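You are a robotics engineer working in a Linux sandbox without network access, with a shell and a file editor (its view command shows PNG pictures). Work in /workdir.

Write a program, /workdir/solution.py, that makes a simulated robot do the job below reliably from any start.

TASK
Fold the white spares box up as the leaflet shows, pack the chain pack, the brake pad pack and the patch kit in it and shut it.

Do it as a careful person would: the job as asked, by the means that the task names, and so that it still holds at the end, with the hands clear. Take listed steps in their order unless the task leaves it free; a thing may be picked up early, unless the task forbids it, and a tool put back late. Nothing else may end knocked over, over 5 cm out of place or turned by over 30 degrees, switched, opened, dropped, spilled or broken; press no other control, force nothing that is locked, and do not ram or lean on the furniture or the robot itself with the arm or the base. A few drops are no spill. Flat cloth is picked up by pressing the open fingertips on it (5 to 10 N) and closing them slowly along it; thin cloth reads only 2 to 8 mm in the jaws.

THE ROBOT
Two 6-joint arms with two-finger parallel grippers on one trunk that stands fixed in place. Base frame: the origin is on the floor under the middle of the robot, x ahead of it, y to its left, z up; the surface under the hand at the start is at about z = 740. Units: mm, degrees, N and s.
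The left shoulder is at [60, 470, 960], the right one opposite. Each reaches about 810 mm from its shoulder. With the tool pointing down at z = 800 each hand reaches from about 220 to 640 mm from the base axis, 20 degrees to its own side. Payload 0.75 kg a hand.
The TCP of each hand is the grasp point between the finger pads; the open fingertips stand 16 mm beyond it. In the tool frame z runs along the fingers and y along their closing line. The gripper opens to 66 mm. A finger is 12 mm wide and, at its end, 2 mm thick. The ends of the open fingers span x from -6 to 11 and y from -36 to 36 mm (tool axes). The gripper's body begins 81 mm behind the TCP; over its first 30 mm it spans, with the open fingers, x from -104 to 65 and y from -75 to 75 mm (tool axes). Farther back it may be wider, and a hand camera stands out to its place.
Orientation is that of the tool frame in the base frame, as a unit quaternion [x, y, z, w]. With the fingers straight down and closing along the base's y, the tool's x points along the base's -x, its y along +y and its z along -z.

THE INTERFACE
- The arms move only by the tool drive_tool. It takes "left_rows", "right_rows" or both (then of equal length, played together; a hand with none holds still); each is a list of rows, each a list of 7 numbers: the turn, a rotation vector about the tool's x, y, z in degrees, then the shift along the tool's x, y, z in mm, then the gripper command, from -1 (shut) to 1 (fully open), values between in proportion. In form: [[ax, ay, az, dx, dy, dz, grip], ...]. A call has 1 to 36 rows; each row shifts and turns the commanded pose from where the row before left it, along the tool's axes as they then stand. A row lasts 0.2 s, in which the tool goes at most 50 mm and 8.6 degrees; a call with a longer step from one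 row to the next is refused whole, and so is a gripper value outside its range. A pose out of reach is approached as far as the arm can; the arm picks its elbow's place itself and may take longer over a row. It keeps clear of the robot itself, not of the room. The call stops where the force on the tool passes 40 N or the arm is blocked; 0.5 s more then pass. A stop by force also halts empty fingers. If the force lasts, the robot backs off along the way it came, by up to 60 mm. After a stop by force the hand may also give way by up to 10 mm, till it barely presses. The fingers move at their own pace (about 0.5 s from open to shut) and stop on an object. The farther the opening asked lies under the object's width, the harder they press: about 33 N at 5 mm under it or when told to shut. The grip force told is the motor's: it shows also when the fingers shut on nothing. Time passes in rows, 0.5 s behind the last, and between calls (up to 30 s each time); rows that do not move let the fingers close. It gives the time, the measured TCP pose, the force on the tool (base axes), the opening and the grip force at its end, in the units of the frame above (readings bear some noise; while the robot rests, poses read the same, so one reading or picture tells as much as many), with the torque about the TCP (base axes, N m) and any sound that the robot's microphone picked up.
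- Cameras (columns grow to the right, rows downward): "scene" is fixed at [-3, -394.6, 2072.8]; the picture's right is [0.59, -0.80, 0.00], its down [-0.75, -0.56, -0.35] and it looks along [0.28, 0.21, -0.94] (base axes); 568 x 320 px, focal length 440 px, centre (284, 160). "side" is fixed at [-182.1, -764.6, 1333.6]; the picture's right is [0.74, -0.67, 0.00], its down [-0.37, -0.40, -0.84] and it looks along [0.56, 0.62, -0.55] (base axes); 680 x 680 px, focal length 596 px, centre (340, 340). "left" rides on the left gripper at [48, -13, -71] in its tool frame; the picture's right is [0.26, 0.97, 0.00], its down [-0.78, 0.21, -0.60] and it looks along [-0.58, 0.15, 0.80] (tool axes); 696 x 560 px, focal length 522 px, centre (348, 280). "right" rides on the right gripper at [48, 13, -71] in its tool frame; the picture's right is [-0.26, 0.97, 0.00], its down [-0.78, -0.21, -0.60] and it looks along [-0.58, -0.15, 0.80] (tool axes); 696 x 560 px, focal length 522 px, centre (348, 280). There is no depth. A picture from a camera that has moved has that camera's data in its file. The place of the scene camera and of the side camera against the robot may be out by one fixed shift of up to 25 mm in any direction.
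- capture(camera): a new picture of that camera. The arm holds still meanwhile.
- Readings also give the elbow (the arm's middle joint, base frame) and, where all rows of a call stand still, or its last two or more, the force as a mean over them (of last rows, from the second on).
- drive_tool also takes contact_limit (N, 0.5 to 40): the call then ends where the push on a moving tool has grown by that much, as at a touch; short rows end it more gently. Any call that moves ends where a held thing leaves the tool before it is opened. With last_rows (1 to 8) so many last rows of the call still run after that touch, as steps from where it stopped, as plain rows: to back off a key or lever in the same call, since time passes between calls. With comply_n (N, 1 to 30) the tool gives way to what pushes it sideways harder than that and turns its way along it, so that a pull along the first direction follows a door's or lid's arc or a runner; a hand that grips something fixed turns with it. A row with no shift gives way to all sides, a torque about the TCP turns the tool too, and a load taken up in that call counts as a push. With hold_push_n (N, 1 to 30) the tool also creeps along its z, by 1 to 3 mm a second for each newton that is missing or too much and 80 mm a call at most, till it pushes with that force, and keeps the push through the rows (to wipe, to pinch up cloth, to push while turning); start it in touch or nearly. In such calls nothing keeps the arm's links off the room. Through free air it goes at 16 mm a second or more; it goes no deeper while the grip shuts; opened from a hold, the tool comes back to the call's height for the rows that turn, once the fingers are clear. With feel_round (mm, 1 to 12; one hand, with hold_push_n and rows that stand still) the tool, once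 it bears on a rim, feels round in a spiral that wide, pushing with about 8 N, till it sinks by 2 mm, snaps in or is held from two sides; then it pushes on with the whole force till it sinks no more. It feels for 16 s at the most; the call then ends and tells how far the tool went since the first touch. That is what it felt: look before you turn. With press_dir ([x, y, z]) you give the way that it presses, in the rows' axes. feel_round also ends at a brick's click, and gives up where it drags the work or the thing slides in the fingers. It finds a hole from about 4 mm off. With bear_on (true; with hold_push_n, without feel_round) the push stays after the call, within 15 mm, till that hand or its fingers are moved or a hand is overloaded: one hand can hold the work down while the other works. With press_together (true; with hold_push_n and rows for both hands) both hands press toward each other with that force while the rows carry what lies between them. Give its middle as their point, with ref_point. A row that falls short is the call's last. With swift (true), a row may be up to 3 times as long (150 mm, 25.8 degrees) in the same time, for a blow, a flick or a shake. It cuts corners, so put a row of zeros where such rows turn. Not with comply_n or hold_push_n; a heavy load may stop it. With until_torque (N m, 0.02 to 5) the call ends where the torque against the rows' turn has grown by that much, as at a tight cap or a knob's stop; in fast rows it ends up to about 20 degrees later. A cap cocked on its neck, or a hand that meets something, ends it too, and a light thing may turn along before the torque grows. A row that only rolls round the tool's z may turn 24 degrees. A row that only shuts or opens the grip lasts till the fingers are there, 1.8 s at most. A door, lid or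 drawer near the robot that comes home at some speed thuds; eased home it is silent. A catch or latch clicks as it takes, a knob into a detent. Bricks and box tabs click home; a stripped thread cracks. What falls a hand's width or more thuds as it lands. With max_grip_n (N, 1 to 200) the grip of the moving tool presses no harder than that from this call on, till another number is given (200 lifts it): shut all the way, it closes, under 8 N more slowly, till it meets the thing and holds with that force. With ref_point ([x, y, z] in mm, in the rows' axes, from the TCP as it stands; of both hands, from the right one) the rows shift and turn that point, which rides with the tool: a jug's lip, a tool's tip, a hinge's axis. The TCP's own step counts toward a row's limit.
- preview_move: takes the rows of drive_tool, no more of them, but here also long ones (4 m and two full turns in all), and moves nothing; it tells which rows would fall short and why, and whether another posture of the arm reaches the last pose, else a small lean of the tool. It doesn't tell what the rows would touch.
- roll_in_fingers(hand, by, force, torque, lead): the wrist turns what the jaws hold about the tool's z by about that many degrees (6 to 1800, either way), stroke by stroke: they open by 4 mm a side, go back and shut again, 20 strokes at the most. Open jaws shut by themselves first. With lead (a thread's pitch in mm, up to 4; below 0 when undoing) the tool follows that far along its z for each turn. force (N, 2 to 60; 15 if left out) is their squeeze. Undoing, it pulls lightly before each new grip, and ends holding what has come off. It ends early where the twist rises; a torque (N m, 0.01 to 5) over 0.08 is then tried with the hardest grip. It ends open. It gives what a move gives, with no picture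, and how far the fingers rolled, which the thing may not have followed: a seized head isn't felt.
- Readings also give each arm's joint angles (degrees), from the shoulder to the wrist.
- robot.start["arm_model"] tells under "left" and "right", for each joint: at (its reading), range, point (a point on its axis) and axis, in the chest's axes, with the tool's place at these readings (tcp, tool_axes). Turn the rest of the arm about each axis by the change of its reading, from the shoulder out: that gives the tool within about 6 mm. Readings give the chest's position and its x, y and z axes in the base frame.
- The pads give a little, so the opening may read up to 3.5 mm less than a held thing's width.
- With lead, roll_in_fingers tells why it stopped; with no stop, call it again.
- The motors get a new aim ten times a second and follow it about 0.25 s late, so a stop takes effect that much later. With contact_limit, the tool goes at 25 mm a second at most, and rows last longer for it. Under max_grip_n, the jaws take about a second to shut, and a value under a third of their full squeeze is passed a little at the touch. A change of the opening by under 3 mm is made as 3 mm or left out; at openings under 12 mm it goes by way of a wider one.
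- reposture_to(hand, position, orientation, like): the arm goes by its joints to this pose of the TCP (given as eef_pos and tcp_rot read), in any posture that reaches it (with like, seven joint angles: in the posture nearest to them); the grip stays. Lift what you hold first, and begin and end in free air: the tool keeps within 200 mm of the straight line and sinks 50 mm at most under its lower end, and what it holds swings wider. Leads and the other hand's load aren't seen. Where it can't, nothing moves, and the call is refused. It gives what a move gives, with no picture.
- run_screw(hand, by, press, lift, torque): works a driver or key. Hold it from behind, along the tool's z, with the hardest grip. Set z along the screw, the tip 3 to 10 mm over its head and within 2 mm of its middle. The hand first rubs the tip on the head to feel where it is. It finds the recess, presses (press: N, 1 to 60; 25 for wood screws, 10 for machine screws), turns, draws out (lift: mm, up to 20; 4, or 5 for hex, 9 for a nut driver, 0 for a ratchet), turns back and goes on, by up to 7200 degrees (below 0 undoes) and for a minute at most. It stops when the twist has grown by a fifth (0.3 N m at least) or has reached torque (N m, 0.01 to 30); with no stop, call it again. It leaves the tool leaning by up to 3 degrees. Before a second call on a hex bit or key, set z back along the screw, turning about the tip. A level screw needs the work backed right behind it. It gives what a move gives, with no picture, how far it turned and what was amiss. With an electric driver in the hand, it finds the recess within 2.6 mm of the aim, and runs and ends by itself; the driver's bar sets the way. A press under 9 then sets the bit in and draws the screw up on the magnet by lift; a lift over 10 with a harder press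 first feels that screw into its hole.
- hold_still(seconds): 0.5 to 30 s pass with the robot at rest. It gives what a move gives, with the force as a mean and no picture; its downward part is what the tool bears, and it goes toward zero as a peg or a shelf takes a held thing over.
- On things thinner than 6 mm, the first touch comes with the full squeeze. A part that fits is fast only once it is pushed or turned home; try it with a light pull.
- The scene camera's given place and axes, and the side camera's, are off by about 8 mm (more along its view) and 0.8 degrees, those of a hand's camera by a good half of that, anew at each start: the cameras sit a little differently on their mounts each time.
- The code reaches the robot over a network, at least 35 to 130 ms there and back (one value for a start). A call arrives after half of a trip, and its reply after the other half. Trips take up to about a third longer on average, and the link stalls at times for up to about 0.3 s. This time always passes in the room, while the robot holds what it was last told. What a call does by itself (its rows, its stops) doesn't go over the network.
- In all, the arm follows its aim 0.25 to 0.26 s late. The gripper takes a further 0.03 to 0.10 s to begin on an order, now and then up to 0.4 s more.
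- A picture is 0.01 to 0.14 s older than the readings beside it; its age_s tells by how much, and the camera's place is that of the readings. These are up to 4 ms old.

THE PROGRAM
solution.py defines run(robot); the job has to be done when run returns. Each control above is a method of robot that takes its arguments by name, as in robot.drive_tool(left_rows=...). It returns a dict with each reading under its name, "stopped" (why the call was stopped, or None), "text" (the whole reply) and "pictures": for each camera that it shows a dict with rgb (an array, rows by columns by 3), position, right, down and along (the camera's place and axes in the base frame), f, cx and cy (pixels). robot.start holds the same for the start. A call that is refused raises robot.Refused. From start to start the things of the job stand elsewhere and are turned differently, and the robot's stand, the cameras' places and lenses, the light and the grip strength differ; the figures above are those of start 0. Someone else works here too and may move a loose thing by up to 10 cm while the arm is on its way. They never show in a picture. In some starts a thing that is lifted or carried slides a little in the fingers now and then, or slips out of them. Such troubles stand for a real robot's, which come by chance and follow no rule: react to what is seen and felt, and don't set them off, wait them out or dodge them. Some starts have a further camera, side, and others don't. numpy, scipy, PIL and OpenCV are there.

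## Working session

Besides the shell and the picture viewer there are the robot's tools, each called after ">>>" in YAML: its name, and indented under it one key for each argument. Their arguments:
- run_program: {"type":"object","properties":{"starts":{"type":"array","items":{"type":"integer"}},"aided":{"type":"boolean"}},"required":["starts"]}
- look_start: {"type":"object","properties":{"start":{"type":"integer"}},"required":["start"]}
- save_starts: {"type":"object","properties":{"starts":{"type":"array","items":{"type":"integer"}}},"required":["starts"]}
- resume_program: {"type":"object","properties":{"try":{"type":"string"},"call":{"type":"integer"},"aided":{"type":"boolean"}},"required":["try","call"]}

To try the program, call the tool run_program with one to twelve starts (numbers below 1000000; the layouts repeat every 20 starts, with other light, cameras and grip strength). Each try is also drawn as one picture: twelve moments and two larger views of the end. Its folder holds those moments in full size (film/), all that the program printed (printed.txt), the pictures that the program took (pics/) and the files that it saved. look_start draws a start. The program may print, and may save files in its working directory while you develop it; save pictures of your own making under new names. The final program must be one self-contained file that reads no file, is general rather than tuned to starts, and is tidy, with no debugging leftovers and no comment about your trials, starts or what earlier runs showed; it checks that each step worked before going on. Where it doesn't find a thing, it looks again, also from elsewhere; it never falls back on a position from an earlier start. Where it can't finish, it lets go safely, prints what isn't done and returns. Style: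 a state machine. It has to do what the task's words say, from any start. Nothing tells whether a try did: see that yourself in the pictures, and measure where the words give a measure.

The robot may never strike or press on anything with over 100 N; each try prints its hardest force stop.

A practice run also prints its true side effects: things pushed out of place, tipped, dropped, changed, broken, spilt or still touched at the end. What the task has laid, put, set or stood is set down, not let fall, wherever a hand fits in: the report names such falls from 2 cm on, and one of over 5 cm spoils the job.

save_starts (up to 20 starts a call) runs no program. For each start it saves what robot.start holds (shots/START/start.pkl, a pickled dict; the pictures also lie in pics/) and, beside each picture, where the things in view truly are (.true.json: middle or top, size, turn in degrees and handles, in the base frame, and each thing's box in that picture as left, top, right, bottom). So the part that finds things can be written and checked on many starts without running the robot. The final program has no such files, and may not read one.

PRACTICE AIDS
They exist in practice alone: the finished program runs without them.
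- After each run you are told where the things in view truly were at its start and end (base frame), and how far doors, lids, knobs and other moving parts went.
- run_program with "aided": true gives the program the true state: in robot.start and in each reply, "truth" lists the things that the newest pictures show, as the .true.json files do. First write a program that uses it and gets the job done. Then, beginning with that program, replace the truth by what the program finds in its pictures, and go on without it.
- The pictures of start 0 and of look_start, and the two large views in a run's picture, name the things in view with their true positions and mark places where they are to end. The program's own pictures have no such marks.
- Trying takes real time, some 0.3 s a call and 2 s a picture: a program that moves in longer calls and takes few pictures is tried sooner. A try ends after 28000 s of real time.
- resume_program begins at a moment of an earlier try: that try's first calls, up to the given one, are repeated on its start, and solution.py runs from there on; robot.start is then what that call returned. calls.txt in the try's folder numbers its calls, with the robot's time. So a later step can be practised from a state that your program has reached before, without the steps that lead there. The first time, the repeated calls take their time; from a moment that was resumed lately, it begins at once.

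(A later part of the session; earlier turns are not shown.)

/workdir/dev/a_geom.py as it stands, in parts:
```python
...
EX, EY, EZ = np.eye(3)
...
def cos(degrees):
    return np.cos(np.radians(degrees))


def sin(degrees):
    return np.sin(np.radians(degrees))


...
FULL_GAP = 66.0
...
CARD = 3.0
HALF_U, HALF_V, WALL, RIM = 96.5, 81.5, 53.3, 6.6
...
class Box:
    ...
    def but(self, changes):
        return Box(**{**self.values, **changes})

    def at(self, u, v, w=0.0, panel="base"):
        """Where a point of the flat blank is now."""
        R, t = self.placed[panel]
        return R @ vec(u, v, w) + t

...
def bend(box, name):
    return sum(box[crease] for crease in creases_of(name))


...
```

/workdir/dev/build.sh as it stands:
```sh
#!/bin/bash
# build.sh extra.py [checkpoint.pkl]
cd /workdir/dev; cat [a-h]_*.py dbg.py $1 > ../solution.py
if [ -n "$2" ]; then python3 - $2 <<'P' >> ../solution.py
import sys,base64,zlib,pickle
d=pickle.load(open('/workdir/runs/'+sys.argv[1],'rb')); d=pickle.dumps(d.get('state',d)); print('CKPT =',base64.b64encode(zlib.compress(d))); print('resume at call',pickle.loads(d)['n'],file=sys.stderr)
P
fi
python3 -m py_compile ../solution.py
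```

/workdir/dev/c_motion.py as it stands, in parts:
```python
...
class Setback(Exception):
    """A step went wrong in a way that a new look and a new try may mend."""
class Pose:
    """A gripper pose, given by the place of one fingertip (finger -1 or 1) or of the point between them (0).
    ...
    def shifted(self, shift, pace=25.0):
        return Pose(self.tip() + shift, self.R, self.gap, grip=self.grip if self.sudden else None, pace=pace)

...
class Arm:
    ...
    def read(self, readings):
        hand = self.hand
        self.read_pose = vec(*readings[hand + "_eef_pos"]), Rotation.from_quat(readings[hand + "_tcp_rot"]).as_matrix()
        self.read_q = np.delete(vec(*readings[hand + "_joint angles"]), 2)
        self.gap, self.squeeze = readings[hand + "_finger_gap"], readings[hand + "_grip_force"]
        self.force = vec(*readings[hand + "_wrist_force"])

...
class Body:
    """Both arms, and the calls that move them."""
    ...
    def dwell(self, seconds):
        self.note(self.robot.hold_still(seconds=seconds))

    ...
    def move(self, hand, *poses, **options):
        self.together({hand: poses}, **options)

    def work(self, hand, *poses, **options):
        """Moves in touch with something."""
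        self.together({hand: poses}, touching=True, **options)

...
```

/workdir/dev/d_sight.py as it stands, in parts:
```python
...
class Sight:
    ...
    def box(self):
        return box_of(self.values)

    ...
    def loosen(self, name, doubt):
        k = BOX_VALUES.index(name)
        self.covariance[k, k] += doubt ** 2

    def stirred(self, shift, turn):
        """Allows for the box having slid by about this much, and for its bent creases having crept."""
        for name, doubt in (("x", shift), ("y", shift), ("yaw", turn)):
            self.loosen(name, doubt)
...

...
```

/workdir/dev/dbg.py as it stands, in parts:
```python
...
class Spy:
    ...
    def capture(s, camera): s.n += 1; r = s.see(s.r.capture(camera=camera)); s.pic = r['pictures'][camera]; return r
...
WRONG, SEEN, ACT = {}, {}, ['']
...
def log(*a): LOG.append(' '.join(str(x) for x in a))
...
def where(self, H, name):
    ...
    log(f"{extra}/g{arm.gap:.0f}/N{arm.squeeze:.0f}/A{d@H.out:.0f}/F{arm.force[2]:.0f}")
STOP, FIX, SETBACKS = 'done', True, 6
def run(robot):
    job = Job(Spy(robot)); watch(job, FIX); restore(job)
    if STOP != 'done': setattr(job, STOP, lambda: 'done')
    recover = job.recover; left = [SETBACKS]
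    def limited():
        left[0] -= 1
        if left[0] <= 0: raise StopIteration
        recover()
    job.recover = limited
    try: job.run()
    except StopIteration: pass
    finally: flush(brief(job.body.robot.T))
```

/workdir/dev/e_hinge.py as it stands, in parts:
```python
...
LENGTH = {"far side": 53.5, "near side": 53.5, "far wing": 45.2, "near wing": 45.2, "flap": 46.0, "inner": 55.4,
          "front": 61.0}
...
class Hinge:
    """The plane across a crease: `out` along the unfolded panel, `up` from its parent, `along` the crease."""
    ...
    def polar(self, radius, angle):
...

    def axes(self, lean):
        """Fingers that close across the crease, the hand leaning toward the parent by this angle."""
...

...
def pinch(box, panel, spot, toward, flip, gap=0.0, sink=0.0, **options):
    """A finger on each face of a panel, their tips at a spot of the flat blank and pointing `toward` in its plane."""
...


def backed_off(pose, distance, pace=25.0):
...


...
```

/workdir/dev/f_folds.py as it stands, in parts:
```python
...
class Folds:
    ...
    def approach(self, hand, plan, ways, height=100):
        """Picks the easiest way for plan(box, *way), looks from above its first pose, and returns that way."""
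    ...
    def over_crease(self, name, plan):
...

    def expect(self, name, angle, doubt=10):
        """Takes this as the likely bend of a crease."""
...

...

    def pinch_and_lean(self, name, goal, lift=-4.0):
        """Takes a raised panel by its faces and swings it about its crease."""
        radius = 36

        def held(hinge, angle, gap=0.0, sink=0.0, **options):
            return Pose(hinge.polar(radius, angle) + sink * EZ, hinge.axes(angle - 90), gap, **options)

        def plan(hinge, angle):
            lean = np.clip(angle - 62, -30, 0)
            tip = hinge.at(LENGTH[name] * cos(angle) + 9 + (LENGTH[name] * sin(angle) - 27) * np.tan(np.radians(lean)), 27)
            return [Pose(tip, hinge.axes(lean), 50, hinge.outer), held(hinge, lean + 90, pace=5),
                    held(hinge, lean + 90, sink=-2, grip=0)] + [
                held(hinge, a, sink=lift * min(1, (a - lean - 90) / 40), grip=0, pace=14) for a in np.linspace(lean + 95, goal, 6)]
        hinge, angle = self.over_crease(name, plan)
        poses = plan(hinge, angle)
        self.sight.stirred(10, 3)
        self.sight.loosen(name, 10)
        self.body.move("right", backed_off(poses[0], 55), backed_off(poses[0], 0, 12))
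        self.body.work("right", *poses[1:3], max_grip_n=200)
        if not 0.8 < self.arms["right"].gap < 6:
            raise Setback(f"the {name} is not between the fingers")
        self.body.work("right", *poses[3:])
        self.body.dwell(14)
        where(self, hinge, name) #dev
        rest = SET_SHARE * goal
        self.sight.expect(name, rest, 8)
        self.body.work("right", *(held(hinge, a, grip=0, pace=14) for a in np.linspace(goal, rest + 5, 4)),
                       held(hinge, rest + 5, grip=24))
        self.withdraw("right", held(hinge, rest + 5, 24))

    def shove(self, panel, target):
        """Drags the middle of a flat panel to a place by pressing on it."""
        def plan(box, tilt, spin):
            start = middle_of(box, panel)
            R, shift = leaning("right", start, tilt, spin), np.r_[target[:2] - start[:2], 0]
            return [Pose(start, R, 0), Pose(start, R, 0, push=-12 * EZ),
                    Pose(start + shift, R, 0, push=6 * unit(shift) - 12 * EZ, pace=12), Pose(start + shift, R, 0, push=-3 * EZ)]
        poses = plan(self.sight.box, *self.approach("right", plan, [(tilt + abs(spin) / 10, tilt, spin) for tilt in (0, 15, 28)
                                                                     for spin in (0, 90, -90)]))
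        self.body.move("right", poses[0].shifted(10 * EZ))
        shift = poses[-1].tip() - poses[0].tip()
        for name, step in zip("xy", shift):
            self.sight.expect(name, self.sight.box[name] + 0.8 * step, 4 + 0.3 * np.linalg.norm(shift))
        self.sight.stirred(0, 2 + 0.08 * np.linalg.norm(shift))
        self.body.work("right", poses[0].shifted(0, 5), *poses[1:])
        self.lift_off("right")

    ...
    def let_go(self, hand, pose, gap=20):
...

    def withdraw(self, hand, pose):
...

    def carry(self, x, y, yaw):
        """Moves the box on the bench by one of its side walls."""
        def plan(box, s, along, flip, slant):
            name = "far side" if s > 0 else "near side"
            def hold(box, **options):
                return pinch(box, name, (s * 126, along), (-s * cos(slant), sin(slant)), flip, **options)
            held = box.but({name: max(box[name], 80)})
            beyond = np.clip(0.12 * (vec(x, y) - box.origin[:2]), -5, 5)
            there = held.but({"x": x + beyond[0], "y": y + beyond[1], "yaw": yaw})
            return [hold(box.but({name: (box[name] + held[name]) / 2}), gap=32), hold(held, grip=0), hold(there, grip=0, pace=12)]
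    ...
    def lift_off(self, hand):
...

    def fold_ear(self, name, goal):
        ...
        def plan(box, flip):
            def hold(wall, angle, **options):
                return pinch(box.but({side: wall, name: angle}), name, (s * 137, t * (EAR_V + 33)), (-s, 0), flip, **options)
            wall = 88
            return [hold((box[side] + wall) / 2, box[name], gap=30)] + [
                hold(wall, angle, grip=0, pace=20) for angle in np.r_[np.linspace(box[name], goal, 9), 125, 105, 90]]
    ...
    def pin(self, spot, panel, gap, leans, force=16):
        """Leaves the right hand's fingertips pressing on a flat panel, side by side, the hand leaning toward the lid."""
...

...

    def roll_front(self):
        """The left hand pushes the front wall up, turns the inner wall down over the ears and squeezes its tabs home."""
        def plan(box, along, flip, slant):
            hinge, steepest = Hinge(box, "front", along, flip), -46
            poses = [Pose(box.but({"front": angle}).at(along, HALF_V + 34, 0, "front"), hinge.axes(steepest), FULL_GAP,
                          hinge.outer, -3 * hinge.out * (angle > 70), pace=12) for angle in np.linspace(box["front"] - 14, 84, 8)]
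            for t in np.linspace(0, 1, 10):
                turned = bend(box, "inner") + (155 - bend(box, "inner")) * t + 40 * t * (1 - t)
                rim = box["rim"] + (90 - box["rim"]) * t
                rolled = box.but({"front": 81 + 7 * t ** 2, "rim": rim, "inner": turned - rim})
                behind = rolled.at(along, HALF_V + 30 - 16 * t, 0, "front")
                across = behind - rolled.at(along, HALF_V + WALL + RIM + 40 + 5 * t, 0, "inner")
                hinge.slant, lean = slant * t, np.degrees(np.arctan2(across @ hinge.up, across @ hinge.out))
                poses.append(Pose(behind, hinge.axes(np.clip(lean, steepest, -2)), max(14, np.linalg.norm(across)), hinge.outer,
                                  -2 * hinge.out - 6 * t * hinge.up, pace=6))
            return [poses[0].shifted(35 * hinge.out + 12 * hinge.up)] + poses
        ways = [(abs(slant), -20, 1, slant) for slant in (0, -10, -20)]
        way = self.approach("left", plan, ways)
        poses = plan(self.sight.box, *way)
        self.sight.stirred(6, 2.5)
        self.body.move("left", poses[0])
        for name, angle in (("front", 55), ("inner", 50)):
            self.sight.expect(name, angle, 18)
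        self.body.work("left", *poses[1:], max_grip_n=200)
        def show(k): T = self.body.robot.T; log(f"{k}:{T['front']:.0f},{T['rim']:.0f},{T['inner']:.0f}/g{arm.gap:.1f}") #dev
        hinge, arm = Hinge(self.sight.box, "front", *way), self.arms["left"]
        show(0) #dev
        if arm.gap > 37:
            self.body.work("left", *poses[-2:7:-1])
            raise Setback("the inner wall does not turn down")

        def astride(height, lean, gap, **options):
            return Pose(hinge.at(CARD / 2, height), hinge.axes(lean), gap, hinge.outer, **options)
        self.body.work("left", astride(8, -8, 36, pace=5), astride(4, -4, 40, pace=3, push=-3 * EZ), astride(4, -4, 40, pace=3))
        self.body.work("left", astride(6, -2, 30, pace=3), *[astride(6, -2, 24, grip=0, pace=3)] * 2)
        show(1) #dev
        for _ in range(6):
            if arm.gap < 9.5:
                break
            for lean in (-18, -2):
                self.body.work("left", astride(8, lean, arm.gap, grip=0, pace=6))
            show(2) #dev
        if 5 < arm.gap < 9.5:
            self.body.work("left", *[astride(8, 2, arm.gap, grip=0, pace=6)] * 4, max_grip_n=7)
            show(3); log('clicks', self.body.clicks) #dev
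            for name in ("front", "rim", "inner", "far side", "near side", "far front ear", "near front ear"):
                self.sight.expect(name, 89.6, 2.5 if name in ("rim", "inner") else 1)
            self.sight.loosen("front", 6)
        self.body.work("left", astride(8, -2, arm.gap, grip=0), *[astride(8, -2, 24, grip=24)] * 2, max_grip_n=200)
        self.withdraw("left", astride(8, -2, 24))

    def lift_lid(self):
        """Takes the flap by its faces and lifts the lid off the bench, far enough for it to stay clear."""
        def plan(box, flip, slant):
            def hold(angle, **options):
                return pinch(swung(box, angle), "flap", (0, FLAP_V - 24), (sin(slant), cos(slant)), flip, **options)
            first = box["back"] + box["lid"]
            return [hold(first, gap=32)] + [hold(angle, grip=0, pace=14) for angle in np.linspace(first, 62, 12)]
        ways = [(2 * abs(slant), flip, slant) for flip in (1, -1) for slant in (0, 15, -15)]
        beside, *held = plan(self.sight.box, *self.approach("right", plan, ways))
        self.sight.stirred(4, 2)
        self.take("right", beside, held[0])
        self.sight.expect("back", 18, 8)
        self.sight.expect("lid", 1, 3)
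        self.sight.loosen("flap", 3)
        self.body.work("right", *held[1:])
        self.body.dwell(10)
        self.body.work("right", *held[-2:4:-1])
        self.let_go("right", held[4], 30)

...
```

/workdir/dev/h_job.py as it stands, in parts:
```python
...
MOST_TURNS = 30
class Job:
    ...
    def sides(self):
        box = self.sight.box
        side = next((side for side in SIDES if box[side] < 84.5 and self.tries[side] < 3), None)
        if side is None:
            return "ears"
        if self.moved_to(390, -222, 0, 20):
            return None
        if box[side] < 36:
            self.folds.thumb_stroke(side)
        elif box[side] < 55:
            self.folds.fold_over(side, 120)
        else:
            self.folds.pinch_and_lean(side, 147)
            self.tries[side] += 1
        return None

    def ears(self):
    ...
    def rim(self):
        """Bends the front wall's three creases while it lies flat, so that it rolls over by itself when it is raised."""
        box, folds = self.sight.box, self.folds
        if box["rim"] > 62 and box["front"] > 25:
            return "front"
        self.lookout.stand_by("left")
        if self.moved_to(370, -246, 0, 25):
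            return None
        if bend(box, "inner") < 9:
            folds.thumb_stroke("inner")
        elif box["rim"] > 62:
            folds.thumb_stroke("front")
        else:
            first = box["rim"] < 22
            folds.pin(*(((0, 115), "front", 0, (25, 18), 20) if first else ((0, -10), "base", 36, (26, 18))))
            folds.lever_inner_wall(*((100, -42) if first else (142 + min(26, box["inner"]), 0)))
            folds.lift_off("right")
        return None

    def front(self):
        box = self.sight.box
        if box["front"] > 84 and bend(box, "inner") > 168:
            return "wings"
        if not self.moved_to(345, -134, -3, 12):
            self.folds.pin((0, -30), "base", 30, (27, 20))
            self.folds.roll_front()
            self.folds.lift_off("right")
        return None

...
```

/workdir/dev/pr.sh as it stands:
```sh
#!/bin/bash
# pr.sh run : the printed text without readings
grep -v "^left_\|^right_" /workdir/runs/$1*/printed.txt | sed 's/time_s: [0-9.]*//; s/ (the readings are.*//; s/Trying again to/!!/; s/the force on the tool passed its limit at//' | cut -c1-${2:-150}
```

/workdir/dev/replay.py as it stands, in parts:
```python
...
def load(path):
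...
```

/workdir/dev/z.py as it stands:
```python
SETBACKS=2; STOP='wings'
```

>>> run_program:
  starts: [1]
  aided: true

```text
start 1: the program ran to its end; ended at 1519 s after 650 calls; force stops 1, the hardest at 40 N; side effects: none; picture: runs/068_start1/film.png
truly, at the start (base frame, mm): white spares box middle [431.0, -94.0, 741.0], turned 152.0 degrees; chain pack middle [488.0, 261.0, 759.0], turned -96.0 degrees; white spares box inside top [430.0, -96.0, 743.0], turned 152.0 degrees; brake pad pack middle [400.0, 273.0, 758.0], turned -99.0 degrees; patch kit middle [316.0, 284.0, 758.0], turned -103.0 degrees; white spares box right side middle [322.0, -37.0, 741.0], turned to 0.0 degrees (shut 90.0, open 0.0); spares board middle [400.0, 273.0, 744.0], turned -97.0 degrees; white spares box right back ear middle [272.0, -132.0, 741.0], turned to 0.0 degrees (shut 90.0, open 0.0); white spares box right front ear middle [372.0, 58.0, 741.0], turned to -0.0 degrees (shut 90.0, open 0.0); white spares box back wall middle [380.0, -190.0, 741.0], turned to -0.0 degrees (shut 90.0, open 0.0); white spares box front wall middle [481.0, 2.0, 741.0], turned to -0.0 degrees (shut 90.0, open 0.0); white spares box right lid wing middle [231.0, -231.0, 741.0], turned to 0.0 degrees (shut 90.0, open 0.0); white spares box wall top middle [495.0, 28.0, 741.0], turned to -0.0 degrees (shut 90.0, open 0.0); white spares box inner wall middle [509.0, 54.0, 741.0], turned to -0.0 degrees (shut 90.0, open 0.0); white spares box lid middle [332.0, -281.0, 741.0], turned to -0.0 degrees (shut 90.0, open 0.0); white spares box left side middle [540.0, -152.0, 741.0], turned to 0.0 degrees (shut 90.0, open 0.0)
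truly, at the end (base frame, mm): white spares box middle [344.0, -150.0, 742.0], turned 174.0 degrees; chain pack middle [488.0, 261.0, 759.0], turned -96.0 degrees; white spares box inside top [344.0, -152.0, 743.0], turned 174.0 degrees; brake pad pack middle [400.0, 273.0, 758.0], turned -99.0 degrees; patch kit middle [316.0, 284.0, 758.0], turned -103.0 degrees; white spares box lid middle [322.0, -360.0, 741.0], turned to 0.0 degrees (shut 90.0, open 0.0); white spares box right back ear middle [268.0, -224.0, 769.0], turned to 83.1 degrees (shut 90.0, open 0.0); white spares box left back ear middle [403.0, -240.0, 769.0], turned to 81.7 degrees (shut 90.0, open 0.0); white spares box lid flap middle [311.0, -458.0, 742.0], turned to 0.2 degrees (shut 90.0, open 0.0); white spares box right lid wing middle [209.0, -352.0, 742.0], turned to 0.3 degrees (shut 90.0, open 0.0); white spares box back wall middle [333.0, -258.0, 742.0], turned to -0.0 degrees (shut 90.0, open 0.0); white spares box left lid wing middle [433.0, -376.0, 742.0], turned to 0.6 degrees (shut 90.0, open 0.0); spares board middle [400.0, 273.0, 744.0], turned -97.0 degrees; white spares box right side middle [248.0, -140.0, 768.0], turned to 88.4 degrees (shut 90.0, open 0.0); white spares box wall top middle [353.0, -72.0, 796.0], turned to 69.7 degrees (shut 90.0, open 0.0); white spares box left side middle [441.0, -161.0, 768.0], turned to 88.4 degrees (shut 90.0, open 0.0)
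truly, parts that move: white spares box right side turns from 90 (shut) to 0 (open) degrees: 0 at the start, 0 to 142.3 on the way, 88.4 at the end; white spares box right back ear turns from 90 (shut) to 0 (open) degrees: 0 at the start, -13 to 157.9 on the way, 83.1 at the end; white spares box right front ear turns from 90 (shut) to 0 (open) degrees: -0 at the start, -12.8 to 150 on the way, 89.6 at the end; white spares box back wall turns from 90 (shut) to 0 (open) degrees: -0 at the start, -0.9 to 2.6 on the way, -0 at the end; white spares box front wall turns from 90 (shut) to 0 (open) degrees: -0 at the start, -3.4 to 91.1 on the way, 89.8 at the end; white spares box right lid wing turns from 90 (shut) to 0 (open) degrees: 0 at the start, 0 to 0.4 on the way, 0.3 at the end; white spares box wall top turns from 90 (shut) to 0 (open) degrees: -0 at the start, -0.1 to 136 on the way, 69.7 at the end; white spares box inner wall turns from 90 (shut) to 0 (open) degrees: -0 at the start, -0.2 to 127.7 on the way, 108.7 at the end
= rim @307 t=738
315 thumb inner  > y=-249  s-0F13 -0,0,-0/g51/N0/A-4/F17
324 thumb inner  > y=-254  s1F23 -0,0,-0/g48/N0/A-5/F16
333 thumb inner  > y=-261 yaw=1  s4F19 -0,0,0/g47/N0/A-4/F18
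342 thumb inner  > y=-267 inner=12  s2F17 -0,12,36/g52/N7/A-2/F15
356 lever  > x=370 rim=40 inner=16 | -0,72,32
371 lever  > yaw=4 rim=80 || -0,136,28
384 thumb front  > y=-279 front=15  s9F22 44,94,17/g51/N12/A-3/F18
392 carry  > y=-253 
401 thumb front  > y=-263 front=28  s8F23 64,81,17/g47/N7/A-3/F18
== front @403 t=962
409 carry  > x=348 y=-146 yaw=-2 |
428 roll_  > front=51 rim=55 inner=58 || 0:90,53,93/g29.8 1:89,56,110/g19.8 2:90,64,116/g8.2 3:90,64,116/g8.8 clicks 0 <431lr NS+5 front+38 rim+35 inner+66 > FIX front+39 rim+36 inner+73
Trying again to roll the front wall and lock its tabs: stopped in row 6 (left hand): the force on the tool passed its limit at 40 N (the readings are from after the stop); the commanded pose is now the measured one
447 roll_  > x=344 NS=82 NFE=87 rim=46 inner=65 FBE=82 | <440l NS+6 > 0:91,11,99/g37.0  <450lr NS+7 FBE+10 > FIX FBE+10
457 carry  > y=-141  <453r NS+7 >
479 roll_  > yaw=-6 NS=87 rim=49 inner=67 |||| 0:90,43,98/g30.1 1:89,42,105/g32.9 2:89,49,105/g29.5 2:89,42,114/g27.9 2:90,71,109/g8.7 3:90,71,109/g9.0 clicks 0 <482lr front+37 rim+41 inner+63 > FIX front+36 rim+42 inner+68
517 roll_  > NBE=86 | <498l NBE+5 > 0:88,67,89/g28.3 1:88,58,95/g30.6 2:89,41,115/g27.1 2:90,69,110/g9.6 2:90,70,107/g11.5 2:90,70,107/g11.4 2:90,70,106/g12.4 2:90,70,105/g13.0
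542 roll_  > yaw=-8 NBE=83 |||| 0:89,65,94/g27.8 1:89,39,117/g27.0 2:89,39,118/g26.7 2:90,70,109/g10.0 2:90,70,106/g12.8 2:90,72,108/g8.4 3:90,72,108/g9.0 clicks 0 <545lr NBE+8 front+39 rim+42 inner+62 > FIX front+40 rim+43 inner+67
561 carry  > yaw=-5  <557r NBE+8 >
581 roll_  >  ||||| 0:89,61,96/g28.6 1:89,44,110/g28.2 2:89,39,117/g27.0 2:90,71,109/g8.2 3:90,71,109/g8.8 clicks 0 <584lr NBE+8 front+37 rim+42 inner+63 > FIX front+36 rim+44 inner+70
615 roll_  > inner=69 |||| <599r NBE+7 > 0:89,60,96/g29.2 1:89,42,113/g27.8 2:89,40,116/g27.3 2:90,70,110/g8.5 3:90,70,110/g8.8 clicks 0 <618lr NBE+7 front+36 rim+43 inner+63 > FIX front+36 rim+44 inner+65
642 roll_  > y=-150 NFE=90 front=90 rim=70 inner=109 || <630r NBE+7 > (slip) 0:89,60,96/g29.7 1:90,70,109/g9.4 3:90,69,109/g9.4 clicks 0 <645lr NBE+6 rim+20 > FIX rim+21
== wings @649 t=1513
== done @649 t=1513
The box is folded, packed and shut.
x=344 y=-150 yaw=-6 NS=88 NBE=83 NFE=90 front=90 rim=70 inner=109 FS=88 FBE=82 FFE=90
```

```bash
cd /workdir/dev; ./pr.sh 068 110 | head -36; python3 - <<'E'
import pickle,glob
out=[];last=None
for p in sorted(glob.glob(f'../runs/068*/look_*.pkl')):
    T=pickle.load(open(p,'rb'))['T']; n=int(p[-7:-4]); v=(T.get('far side',0),T.get('near side',0))
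    if 100<n<440 and (last is None or max(abs(a-b) for a,b in zip(v,last))>.35): out.append(f'{n}:{v[0]}/{v[1]}'); last=v
print(*out)
E
```

```text
== sides @21 t=46
26 shove lid  > x=444 y=-182 yaw=-20 |
34 shove lid  > x=449 y=-220 yaw=-16 
41 shove front  > x=379 yaw=-9 |
49 shove lid  > x=410 y=-224 yaw=-7 |
59 thumb FS  > x=404  s3F20 0/g46/N0/A-6/F20
66 shove front  > x=384 yaw=-4 |
76 thumb FS  >   s2F23 0/g48/N0/A-7/F16
85 thumb FS  > x=378  s2F26 0/g48/N0/A-7/F17
94 thumb FS  > x=371  s2F17 0/g48/N0/A-6/F18
103 thumb FS  >   s2F16 2/g47/N0/A-7/F16
110 shove lid  > x=400 
119 thumb FS  > x=392 FS=14  s2F18 14/g46/N0/A-6/F21
128 thumb FS  > x=385 FS=28  s4F16 62/g47/N13/A-5/F20
137 thumb FS  > x=369 FS=37  s3F19 80/g39/N9/A-11/F20
144 shove lid  > x=398 
152 fold_ FS  > x=389 FS=73  a21 pk120 124/g17/N0/A-21/F21
162 pinch FS  > y=-229 FS=84  141/g3/N26/A-32/F7
172 pinch FS  > FS=86 FBE=-8 FFE=-8  145/g2/N26/A-29/F6 <174lr FBE+8 FFE+8 >
181 thumb NS  > x=405 y=-234 NS=18  s1F22 (slip) 18/g47/N0/A-0/F4
190 thumb NS  > x=422 NS=33  s5F28 66/g45/N5/A-8/F22
198 carry  > x=395 y=-228 yaw=-1 
207 thumb NS  > x=401 NS=61  s12F21 119/g22/N0/A-14/F14
218 pinch NS  > y=-222 NS=85  142/g2/N26/A-33/F3
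228 pinch NS  > x=406  141/g2/N26/A-35/F3
238 pinch NS  >   141/g2/N26/A-35/F2
== ears @240 t=544
246 carry  > x=374 y=-244 
265 fold_ FFE  > FFE=89 | 150 <266r FBE+8 >
285 fold_ NFE  > NFE=89  150
295 fold_ FBE  > FBE=93  157
305 fold_ NBE  > NBE=93  158
== rim @307 t=738
315 thumb inner  > y=-249  s-0F13 -0,0,-0/g51/N0/A-4/F17
324 thumb inner  > y=-254  s1F23 -0,0,-0/g48/N0/A-5/F16
333 thumb inner  > y=-261 yaw=1  s4F19 -0,0,0/g47/N0/A-4/F18
105:2.0/0.0 121:13.7/0.0 130:28.1/0.0 139:37.4/0.0 146:37.0/0.0 154:72.8/0.0 164:84.1/0.4 174:86.4/0.4 183:85.9/18.3 192:85.6/32.6 200:86.0/32.2 209:85.9/61.3 220:85.7/84.7 266:86.7/84.4 286:86.6/84.9 296:87.0/84.9 394:85.4/84.9 412:84.9/84.8 431:86.1/84.1
```

```bash
cd /workdir/dev
python3 - <<'E'
s=open('f_folds.py').read()
i=s.index('    def pinch_and_lean'); j=s.index('    def shove')
s=s[:i]+'''    def pinch_and_lean(self, name, force):
        """Takes a side wall by its faces, swings it over as far as the hand can lean and presses it further down."""
        radius, steepest, goal = 36, 142, 152

        def held(hinge, angle, gap=0.0, sink=0.0, **options):
            return Pose(hinge.polar(radius, angle) - sink * EZ, hinge.axes(min(angle, steepest) - 90), gap, **options)

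        def plan(hinge, angle):
            lean = np.clip(angle - 62, -30, 0)
            tip = hinge.at(LENGTH[name] * cos(angle) + 9 + (LENGTH[name] * sin(angle) - 27) * np.tan(np.radians(lean)), 27)
            return [Pose(tip, hinge.axes(lean), 50, hinge.outer), held(hinge, lean + 90, pace=5),
                    held(hinge, lean + 90, sink=2, grip=0)] + [
                held(hinge, a, sink=4 * min(1, (a - lean - 90) / 40), grip=0, pace=14) for a in np.linspace(lean + 95, steepest, 6)]
        hinge, angle = self.over_crease(name, plan)
        poses = plan(hinge, angle)
        self.sight.stirred(10, 3)
        self.sight.loosen(name, 10)
        self.body.move("right", backed_off(poses[0], 55), backed_off(poses[0], 0, 12))
        self.body.work("right", *poses[1:3], max_grip_n=200)
        if not 0.8 < self.arms["right"].gap < 6:
            raise Setback(f"the {name} is not between the fingers")
        self.body.work("right", *poses[3:])
        where(self, hinge, name) #dev
        for force in (5, 10, 15, 20): #dev
            self.body.work("right", held(hinge, goal, grip=0, push=-force * EZ), max_grip_n=6); where(self, hinge, name) #dev
            if self.body.robot.T[name] > 151: break #dev
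        self.body.dwell(14)
        where(self, hinge, name) #dev
        self.sight.expect(name, 88, 8)
        self.body.work("right", *(held(hinge, a, grip=0, pace=14) for a in np.linspace(steepest, 95, 4)),
                       held(hinge, 95, grip=24), max_grip_n=200)
        self.withdraw("right", held(hinge, 95, 24))

'''+s[j:]
open('f_folds.py','w').write(s)
s=open('h_job.py').read()
s=s.replace("box[side] < 84.5 and self.tries[side] < 3","box[side] < 88 and self.tries[side] < 2").replace("pinch_and_lean(side, 147)","pinch_and_lean(side, 12)")
open('h_job.py','w').write(s)
s=open('dbg.py').read()
s=s.replace("    if STOP != 'done'","    globals()['MOST_TURNS'] = TURNS\n    if 'CKPT' in globals(): job.turns.clear(); SEEN.update(job.body.robot.T)\n    if STOP != 'done'").replace("STOP, FIX, SETBACKS = 'done', True, 6","STOP, FIX, SETBACKS, TURNS = 'done', True, 6, MOST_TURNS")
s=s.replace("    job.recover = limited","""    job.recover = limited; roll = job.folds.roll_front; rolls = []
    def few_rolls():
        rolls.append(1)
        if len(rolls) > 2: raise StopIteration
        roll()
    job.folds.roll_front = few_rolls""")
open('dbg.py','w').write(s)
E
echo "SETBACKS=2; STOP='wings'" > z.py; ./build.sh z.py 068_start1/look_154.pkl
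```

```text
resume at call 152
```

>>> resume_program:
  try: "068_start1"
  call: 152
  aided: true

```text
start 1: the program ran to its end; ended at 1015 s after 288 calls; force stops 0; side effects: spares box is still touched; spares box front is still touched; spares box right back ear is still touched; spares box left back ear is still touched; picture: runs/069_start1/film.png
truly, at the start (base frame, mm): white spares box middle [431.0, -94.0, 741.0], turned 152.0 degrees; chain pack middle [488.0, 261.0, 759.0], turned -96.0 degrees; white spares box inside top [430.0, -96.0, 743.0], turned 152.0 degrees; brake pad pack middle [400.0, 273.0, 758.0], turned -99.0 degrees; patch kit middle [316.0, 284.0, 758.0], turned -103.0 degrees; white spares box right side middle [322.0, -37.0, 741.0], turned to 0.0 degrees (shut 90.0, open 0.0); spares board middle [400.0, 273.0, 744.0], turned -97.0 degrees; white spares box right back ear middle [272.0, -132.0, 741.0], turned to 0.0 degrees (shut 90.0, open 0.0); white spares box right front ear middle [372.0, 58.0, 741.0], turned to -0.0 degrees (shut 90.0, open 0.0); white spares box back wall middle [380.0, -190.0, 741.0], turned to -0.0 degrees (shut 90.0, open 0.0); white spares box front wall middle [481.0, 2.0, 741.0], turned to -0.0 degrees (shut 90.0, open 0.0); white spares box right lid wing middle [231.0, -231.0, 741.0], turned to 0.0 degrees (shut 90.0, open 0.0); white spares box wall top middle [495.0, 28.0, 741.0], turned to -0.0 degrees (shut 90.0, open 0.0); white spares box inner wall middle [509.0, 54.0, 741.0], turned to -0.0 degrees (shut 90.0, open 0.0); white spares box lid middle [332.0, -281.0, 741.0], turned to -0.0 degrees (shut 90.0, open 0.0); white spares box left side middle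 [540.0, -152.0, 741.0], turned to 0.0 degrees (shut 90.0, open 0.0)
truly, at the end (base frame, mm): white spares box middle [342.0, -141.0, 741.0], turned 178.0 degrees; chain pack middle [488.0, 261.0, 759.0], turned -96.0 degrees; white spares box inside top [342.0, -143.0, 743.0], turned 178.0 degrees; brake pad pack middle [400.0, 273.0, 758.0], turned -99.0 degrees; patch kit middle [316.0, 284.0, 758.0], turned -103.0 degrees; white spares box wall top middle [346.0, -54.0, 796.0], turned to 64.2 degrees (shut 90.0, open 0.0); white spares box inner wall middle [345.0, -83.0, 797.0], turned to 36.5 degrees (shut 90.0, open 0.0); white spares box front wall middle [346.0, -55.0, 768.0], turned to 80.2 degrees (shut 90.0, open 0.0); white spares box right front ear middle [276.0, -60.0, 770.0], turned to 89.3 degrees (shut 90.0, open 0.0); white spares box back wall middle [338.0, -250.0, 741.0], turned to 0.0 degrees (shut 90.0, open 0.0); white spares box right back ear middle [270.0, -215.0, 770.0], turned to 94.4 degrees (shut 90.0, open 0.0); white spares box left back ear middle [408.0, -220.0, 769.0], turned to 93.7 degrees (shut 90.0, open 0.0); white spares box left front ear middle [414.0, -66.0, 769.0], turned to 90.1 degrees (shut 90.0, open 0.0); white spares box right side middle [244.0, -138.0, 768.0], turned to 85.7 degrees (shut 90.0, open 0.0); white spares box left side middle [440.0, -145.0, 768.0], turned to 87.6 degrees (shut 90.0, open 0.0); white spares box lid middle [334.0, -353.0, 742.0], turned to -0.0 degrees (shut 90.0, open 0.0)
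truly, parts that move: white spares box right side turns from 90 (shut) to 0 (open) degrees: 0 at the start, 0 to 153.4 on the way, 85.7 at the end; white spares box right back ear turns from 90 (shut) to 0 (open) degrees: 0 at the start, -48 to 158.5 on the way, 94.4 at the end; white spares box right front ear turns from 90 (shut) to 0 (open) degrees: -0 at the start, -47.7 to 150.1 on the way, 89.3 at the end; white spares box back wall turns from 90 (shut) to 0 (open) degrees: -0 at the start, -1 to 0.3 on the way, 0 at the end; white spares box front wall turns from 90 (shut) to 0 (open) degrees: -0 at the start, -2.5 to 91.5 on the way, 80.2 at the end; white spares box right lid wing turns from 90 (shut) to 0 (open) degrees: 0 at the start, 0 to 0.4 on the way, 0.4 at the end; white spares box wall top turns from 90 (shut) to 0 (open) degrees: -0 at the start, -0.1 to 136.4 on the way, 64.2 at the end; white spares box inner wall turns from 90 (shut) to 0 (open) degrees: -0 at the start, -0 to 70.3 on the way, 36.5 at the end
152  >  
166 pinch FS  > FS=88 FBE=-12 FFE=-12  138/g2/N26/A-29/F3 139/g3/N7/A-31/F6 140/g3/N6/A-32/F10 142/g3/N7/A-33/F12 144/g7/N7/A-36/F20 147/g7/N7/A-37/F18 <168lr FBE+12 FFE+12 > FIX FBE+12 FFE+12
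180 pinch FS  > y=-231 FS=90 FBE=-20 FFE=-20 || 141/g2/N26/A-27/F4 143/g2/N7/A-28/F10 144/g3/N7/A-29/F12 146/g3/N8/A-30/F15 147/g5/N8/A-32/F14 151/g5/N7/A-34/F13 <182lr FBE+8 FFE+7 >
195 thumb NS  > x=400  s2F25 -0/g47/N0/A1/F21
204 thumb NS  > x=409  s2F26 0/g48/N0/A-1/F21
212 carry  > x=395 y=-226 yaw=-0 
221 thumb NS  > x=402 NS=16  s1F21 16/g48/N0/A-3/F15
230 thumb NS  > NS=33  s1F33 72/g52/N10/A-10/F32
239 thumb NS  > x=408 NS=62  s12F24 120/g21/N0/A-16/F17
254 pinch NS  > NS=91 NBE=-23 NFE=-23  139/g2/N27/A-28/F9 142/g3/N6/A-30/F14 144/g3/N8/A-31/F19 146/g8/N8/A-35/F22 147/g12/N8/A-37/F23 153/g13/N6/A-38/F18 <256lr NS-23 NBE+23 NFE+23 FBE+7 FFE+5 > FIX NS-23 NBE+23 NFE+23
== ears @256 t=544
262 carry  > x=371 y=-245  <258r FBE+6 FFE+5 > <264lr FBE+6 >
280 fold_ FFE  > FS=88 FFE=90  151
297 fold_ NFE  > NS=88 NFE=89  150 <298r NFE-5 FBE+6 >
307 fold_ FBE  > FBE=94  157 FIX FBE-10
317 fold_ NBE  > x=365 NBE=94  <310r NFE-5 > 158
== rim @319 t=736
327 thumb inner  > y=-252  s1F21 -0,0,-0/g50/N0/A-3/F14
336 thumb inner  > y=-257  s-0F21 -0,0,0/g50/N0/A-3/F17
345 thumb inner  > y=-262 yaw=4 inner=13  s3F20 -0,11,38/g52/N8/A-3/F17
359 lever  > rim=45 inner=17 | -0,80,33
374 lever  > rim=81 || -0,136,30
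387 thumb front  > y=-271 front=14  s8F24 41,100,17/g51/N9/A-3/F19
395 carry  > y=-255 
404 thumb front  > y=-267 front=24  s8F21 61,82,17/g48/N6/A-6/F18
== front @406 t=939
412 carry  > x=346 y=-143 yaw=-3 FS=86 |
Trying again to roll the front wall and lock its tabs: the inner wall does not turn down
428 roll_  > NS=84 front=50 rim=68 inner=33 FS=73 | 0:92,34,68/g42.4 <431lr front+6 FS+12 inner+7 > FIX FS+12
Trying again to roll the front wall and lock its tabs: the inner wall does not turn down
x=342 y=-141 yaw=-2 NS=86 NBE=94 NFE=89 front=80 rim=64 inner=36 FS=88 FBE=94 FFE=90 <433r front+6 inner+7 > 0:91,37,70/g38.9
```

```bash
cd /workdir/dev
cat > z.py <<'E'
SETBACKS=1; STOP='wings'
_work=Body.work
def stepwise(self,hand,*poses,**o):
    if hand=='left' and len(poses)>15:
        for k,p in enumerate(poses):
            _work(self,hand,p,**o); T=self.robot.T; a=self.arms[hand]
            if k>3: print(k,*(f"{T[n]:.0f}" for n in ('front','rim','inner')),'|',*(f"{T[n]:.0f}" for n in ('far side','far front ear','near side','near front ear')),f'g{a.gap:.0f}/{p.gap:.0f}',self.robot.n)
            if k in (7,11,17): self.robot.capture(camera='right'); self.robot.capture(camera='left')
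    else: _work(self,hand,*poses,**o)
Body.work=stepwise
E
ls ../runs/069*/look_41*; ./build.sh z.py 069_start1/look_414.pkl
```

```text
../runs/069_start1/look_415.pkl
../runs/069_start1/look_417.pklTraceback (most recent call last):
  File "<stdin>", line 2, in <module>
FileNotFoundError: [Errno 2] No such file or directory: '/workdir/runs/069_start1/look_414.pkl'
```

```bash
cd /workdir/dev; ./build.sh z.py 069_start1/look_415.pkl
```

```text
resume at call 413
```

>>> resume_program:
  try: "069_start1"
  call: 413
  aided: true

```text
start 1: the program ran to its end; ended at 1127 s after 108 calls; force stops 0; side effects: none; picture: runs/070_start1/film.png
truly, at the start (base frame, mm): white spares box middle [431.0, -94.0, 741.0], turned 152.0 degrees; chain pack middle [488.0, 261.0, 759.0], turned -96.0 degrees; white spares box inside top [430.0, -96.0, 743.0], turned 152.0 degrees; brake pad pack middle [400.0, 273.0, 758.0], turned -99.0 degrees; patch kit middle [316.0, 284.0, 758.0], turned -103.0 degrees; white spares box right side middle [322.0, -37.0, 741.0], turned to 0.0 degrees (shut 90.0, open 0.0); spares board middle [400.0, 273.0, 744.0], turned -97.0 degrees; white spares box right back ear middle [272.0, -132.0, 741.0], turned to 0.0 degrees (shut 90.0, open 0.0); white spares box right front ear middle [372.0, 58.0, 741.0], turned to -0.0 degrees (shut 90.0, open 0.0); white spares box back wall middle [380.0, -190.0, 741.0], turned to -0.0 degrees (shut 90.0, open 0.0); white spares box front wall middle [481.0, 2.0, 741.0], turned to -0.0 degrees (shut 90.0, open 0.0); white spares box right lid wing middle [231.0, -231.0, 741.0], turned to 0.0 degrees (shut 90.0, open 0.0); white spares box wall top middle [495.0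, 28.0, 741.0], turned to -0.0 degrees (shut 90.0, open 0.0); white spares box inner wall middle [509.0, 54.0, 741.0], turned to -0.0 degrees (shut 90.0, open 0.0); white spares box lid middle [332.0, -281.0, 741.0], turned to -0.0 degrees (shut 90.0, open 0.0); white spares box left side middle [540.0, -152.0, 741.0], turned to 0.0 degrees (shut 90.0, open 0.0)
truly, at the end (base frame, mm): white spares box middle [354.0, -156.0, 742.0], turned 178.0 degrees; chain pack middle [488.0, 261.0, 759.0], turned -96.0 degrees; white spares box inside top [354.0, -158.0, 743.0], turned 178.0 degrees; brake pad pack middle [400.0, 273.0, 758.0], turned -99.0 degrees; patch kit middle [316.0, 284.0, 758.0], turned -103.0 degrees; white spares box lid middle [347.0, -367.0, 741.0], turned to 0.1 degrees (shut 90.0, open 0.0); white spares box right back ear middle [285.0, -234.0, 767.0], turned to 85.8 degrees (shut 90.0, open 0.0); white spares box right lid wing middle [234.0, -367.0, 742.0], turned to 0.4 degrees (shut 90.0, open 0.0); white spares box lid flap middle [343.0, -466.0, 742.0], turned to 0.2 degrees (shut 90.0, open 0.0); white spares box back wall middle [351.0, -265.0, 742.0], turned to -0.1 degrees (shut 90.0, open 0.0); white spares box left back ear middle [419.0, -235.0, 768.0], turned to 93.2 degrees (shut 90.0, open 0.0); spares board middle [400.0, 273.0, 744.0], turned -97.0 degrees; white spares box left lid wing middle [459.0, -375.0, 742.0], turned to 0.2 degrees (shut 90.0, open 0.0); white spares box right side middle [259.0, -153.0, 768.0], turned to 91.2 degrees (shut 90.0, open 0.0); white spares box wall top middle [357.0, -78.0, 796.0], turned to 69.8 degrees (shut 90.0, open 0.0); white spares box left side middle [451.0, -160.0, 768.0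], turned to 90.5 degrees (shut 90.0, open 0.0)
truly, parts that move: white spares box right side turns from 90 (shut) to 0 (open) degrees: 0 at the start, 0 to 153.4 on the way, 91.2 at the end; white spares box right back ear turns from 90 (shut) to 0 (open) degrees: 0 at the start, -48 to 158.5 on the way, 85.8 at the end; white spares box right front ear turns from 90 (shut) to 0 (open) degrees: -0 at the start, -47.7 to 150.1 on the way, 89.6 at the end; white spares box back wall turns from 90 (shut) to 0 (open) degrees: -0 at the start, -1.9 to 2.7 on the way, -0.1 at the end; white spares box front wall turns from 90 (shut) to 0 (open) degrees: -0 at the start, -2.5 to 91.4 on the way, 89.8 at the end; white spares box right lid wing turns from 90 (shut) to 0 (open) degrees: 0 at the start, 0 to 0.4 on the way, 0.4 at the end; white spares box wall top turns from 90 (shut) to 0 (open) degrees: -0 at the start, -0.1 to 136.4 on the way, 69.8 at the end; white spares box inner wall turns from 90 (shut) to 0 (open) degrees: -0 at the start, -0 to 124.8 on the way, 107.8 at the end
413  >  
4 40 81 17 | 83 90 92 89 g66/66 427
5 50 81 17 | 83 90 92 89 g66/66 428
6 64 81 17 | 83 90 92 89 g66/66 429
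7 81 74 16 | 83 100 92 89 g66/66 430
8 87 70 16 | 83 106 92 90 g53/52 433
9 90 66 22 | 84 109 92 90 g50/49 434
10 90 61 29 | 84 110 92 90 g49/46 435
11 91 57 35 | 84 111 92 111 g47/43 436
12 91 49 49 | 85 110 92 119 g45/40 439
13 91 39 64 | 86 108 92 117 g42/37 440
14 91 31 77 | 86 105 92 109 g40/34 441
15 91 26 87 | 86 102 92 105 g38/32 442
16 91 23 93 | 86 100 92 102 g36/30 443
17 91 24 98 | 86 98 92 100 g34/28 444
458 roll_  > y=-147 NS=92 NBE=90 front=52 rim=53 inner=62 FS=88 FFE=88 ||| <421l NS-5 > 0:90,58,87/g34.0 1:88,57,95/g30.9 2:89,49,105/g28.9 2:89,44,111/g28.1 2:90,70,110/g9.0 3:90,70,110/g8.8 clicks 0 <461lr front+39 rim+36 inner+64 > FIX front+39 rim+37 inner+68
4 52 53 62 | 91 88 92 89 g66/66 480
5 63 53 62 | 91 88 92 89 g66/66 481
6 70 53 62 | 91 89 92 89 g66/66 482
7 76 53 62 | 91 89 92 89 g66/66 483
8 79 54 62 | 91 89 92 89 g45/45 486
9 78 53 70 | 91 89 92 89 g44/43 487
10 81 48 80 | 91 89 92 89 g40/40 488
11 86 54 75 | 91 90 92 90 g36/37 489
12 84 60 73 | 91 89 92 89 g35/35 492
13 85 63 74 | 91 89 92 90 g31/32 493
14 85 63 75 | 91 89 92 90 g31/31 494
15 87 66 81 | 91 90 92 90 g28/29 495
16 87 70 81 | 91 90 92 90 g28/29 496
17 88 73 82 | 91 90 92 90 g28/28 497
516 roll_  > x=354 y=-156 NBE=86 front=90 rim=70 inner=108 FS=90 FFE=90 | <474l NBE+8 > (slip) (slip) 0:88,73,83/g28.1 1:89,73,100/g12.6 2:90,70,108/g9.8 2:90,70,108/g9.8 2:90,70,108/g9.8 2:90,70,108/g9.8 2:90,70,108/g9.8 2:90,70,108/g9.8 <519lr NBE+8 front-32 rim-17 inner-83 > FIX front-32 inner-83
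== wings @519 t=1116
== done @519 t=1116
The box is folded, packed and shut.
x=355 y=-156 yaw=-2 NS=91 NBE=86 NFE=90 front=90 rim=70 inner=108 FS=90 FBE=93 FFE=90
```

```bash
cd /workdir/runs; grep -h -o "0:[0-9]*,[0-9]*,[0-9]*/g.*" 04[89]*/printed.txt 05[0-6]*/printed.txt | cut -c1-220 | head -5; grep -l "click" 0*/printed.txt | head; grep -h -o ".\{60\}heard: click.\{30\}" 0*/printed.txt | head -4; cd ../dev; python3 - <<'E'
import json,glob
t=json.load(open(glob.glob('/workdir/shots/1/pics/*scene.true.json')[0]))
for x in (t if isinstance(t,list) else t['things']):
    if any(k in x['name'] for k in ('inner','wall top','tab','slot')): print({k:v for k,v in x.items() if k!='box'})
E
```

```text
0:90,98,52/g28.7  1:89,90,72/g23.1  2:89,72,102/g13.6  2:90,84,97/g8.0 heard: click, click
056_start0/printed.txt
067_start2/printed.txt
068_start1/printed.txt
070_start1/printed.txt
{'name': 'white spares box wall top', 'centre': [495.0, 28.0, 741.0], 'moves': 'turns', 'axis': [0.88, -0.47, 0.0], 'pivot': [494.0, 25.0, 741.0], 'now': -0.0, 'shut_open': [90.0, 0.0]}
{'name': 'white spares box inner wall', 'centre': [509.0, 54.0, 741.0], 'handles': [[517.0, 70.0, 741.0]], 'moves': 'turns', 'axis': [0.88, -0.47, 0.0], 'pivot': [497.0, 31.0, 741.0], 'now': -0.0, 'shut_open': [90.0, 0.0]}
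```

```bash
cd /workdir/dev
python3 - <<'E'
s=open('f_folds.py').read()
i=s.index('        where(self, hinge, name) #dev\n        for force in'); j=s.index('        self.body.work("right", *(held(hinge, a, grip=0, pace=14) for a in np.linspace(steepest, 95')
s=s[:i]+'''        self.body.work("right", held(hinge, goal, grip=0, push=-force * EZ), max_grip_n=6)
        self.body.dwell(14)
        where(self, hinge, name) #dev
        self.sight.expect(name, 88, 5)
        for ear in (name.replace("side", "front ear"), name.replace("side", "back ear")):
            self.sight.expect(ear, self.sight.box[ear] - 10, 7)
'''+s[j:]
s=s.replace('''            held = box.but({name: max(box[name], 80)})''','''            held = box.but({name: 90 if box[name] > 78 else 80})''')
s=s.replace("            wall = 88\n","            wall = 89\n")
i=s.index('    def roll_front'); j=s.index('    def lift_lid')
s=s[:i]+'''    def roll_front(self):
        """The left hand pushes the front wall up, turns the inner wall down over the ears and squeezes its tabs home.

        The front wall is kept short of upright meanwhile, since it would cam the ears in under the inner wall.
        """
        def plan(box, along, flip, slant):
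            hinge, steepest = Hinge(box, "front", along, flip), -46
            poses = [Pose(box.but({"front": angle}).at(along, HALF_V + 34, 0, "front"), hinge.axes(steepest), FULL_GAP,
                          hinge.outer, pace=12) for angle in np.linspace(box["front"] - 14, 81, 8)]
            for t in np.linspace(0, 1, 10):
                turned = bend(box, "inner") + (155 - bend(box, "inner")) * t + 40 * t * (1 - t)
                rim = box["rim"] + (90 - box["rim"]) * t
                rolled = box.but({"front": 81 + 5 * t, "rim": rim, "inner": turned - rim})
                behind = rolled.at(along, HALF_V + 30 - 16 * t, 0, "front")
                across = behind - rolled.at(along, HALF_V + WALL + RIM + 40 + 5 * t, 0, "inner")
                hinge.slant, lean = slant * t, np.degrees(np.arctan2(across @ hinge.up, across @ hinge.out))
                poses.append(Pose(behind, hinge.axes(np.clip(lean, steepest, -2)), max(14, np.linalg.norm(across)), hinge.outer,
                                  -6 * t * hinge.up, pace=6))
            return [poses[0].shifted(35 * hinge.out + 12 * hinge.up)] + poses

        def astride(height, lean, gap, **options):
            return Pose(hinge.at(CARD / 2, height), hinge.axes(lean), gap, hinge.outer, **options)
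        def show(k): T = self.body.robot.T; log(f"{k}:{T['front']:.0f},{T['rim']:.0f},{T['inner']:.0f}/{T['far side']:.0f},{T['far front ear']:.0f}/g{arm.gap:.1f}") #dev
        arm, work = self.arms["left"], self.body.work
        self.pin((0, -10), "base", 36, (26, 18))
        way = self.approach("left", plan, [(abs(slant), -20, 1, slant) for slant in (0, -10, -20)])
        poses, hinge = plan(self.sight.box, *way), Hinge(self.sight.box, "front", *way)
        self.sight.stirred(8, 3)
        self.body.move("left", poses[0])
        for name, angle in (("front", 50), ("rim", 65), ("inner", 40)):
            self.sight.expect(name, angle, 14)
        work("left", *poses[1:9], max_grip_n=200); show('a') #dev
        work("left", *poses[9:12], max_grip_n=200); show('b') #dev
        self.lift_off("right"); show('c') #dev
        work("left", *poses[12:15]); show('d') #dev
        work("left", *poses[15:]); show('e') #dev
        if arm.gap > 37:
            work("left", *poses[-2:7:-1])
            raise Setback("the inner wall does not turn down")
        clicks = self.body.clicks
        work("left", astride(8, -8, 36, pace=5), astride(4, -4, 40, pace=3, push=-3 * EZ), astride(4, -4, 40, pace=3))
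        work("left", astride(6, -2, 30, pace=3), *[astride(6, -2, 24, grip=0, pace=3)] * 2)
        show(1) #dev
        for _ in range(6):
            if self.body.clicks > clicks:
                break
            for lean in (-18, -2):
                work("left", astride(8, lean, arm.gap, grip=0, pace=6))
            show(2) #dev
        if self.body.clicks > clicks:
            for name in ("front", "rim", "inner", "far side", "near side", "far front ear", "near front ear"):
                self.sight.expect(name, 89.6, 2.5 if name in ("rim", "inner") else 1)
            self.sight.loosen("front", 6)
        log('clicks', self.body.clicks - clicks) #dev
        self.let_go("left", astride(8, -2, arm.gap, grip=0), 24)

'''+s[j:]
open('f_folds.py','w').write(s)
s=open('h_job.py').read()
s=s.replace("box[side] < 88 and self.tries[side] < 2","box[side] < 85 and self.tries[side] < 2").replace("pinch_and_lean(side, 12)","pinch_and_lean(side, 15)")
s=s.replace('''            self.folds.pin((0, -30), "base", 30, (27, 20))
            self.folds.roll_front()
            self.folds.lift_off("right")
''','''            self.folds.roll_front()
''').replace('142 + min(26, box["inner"])','133 + min(26, box["inner"])')
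open('h_job.py','w').write(s)
s=open('dbg.py').read()
s=s.replace("len(rolls) > 2","len(rolls) > 1")
open('dbg.py','w').write(s)
E
echo "SETBACKS=1; STOP='wings'" > z.py; ./build.sh z.py 069_start1/ck_rim.pkl
```

```text
resume at call 319
```

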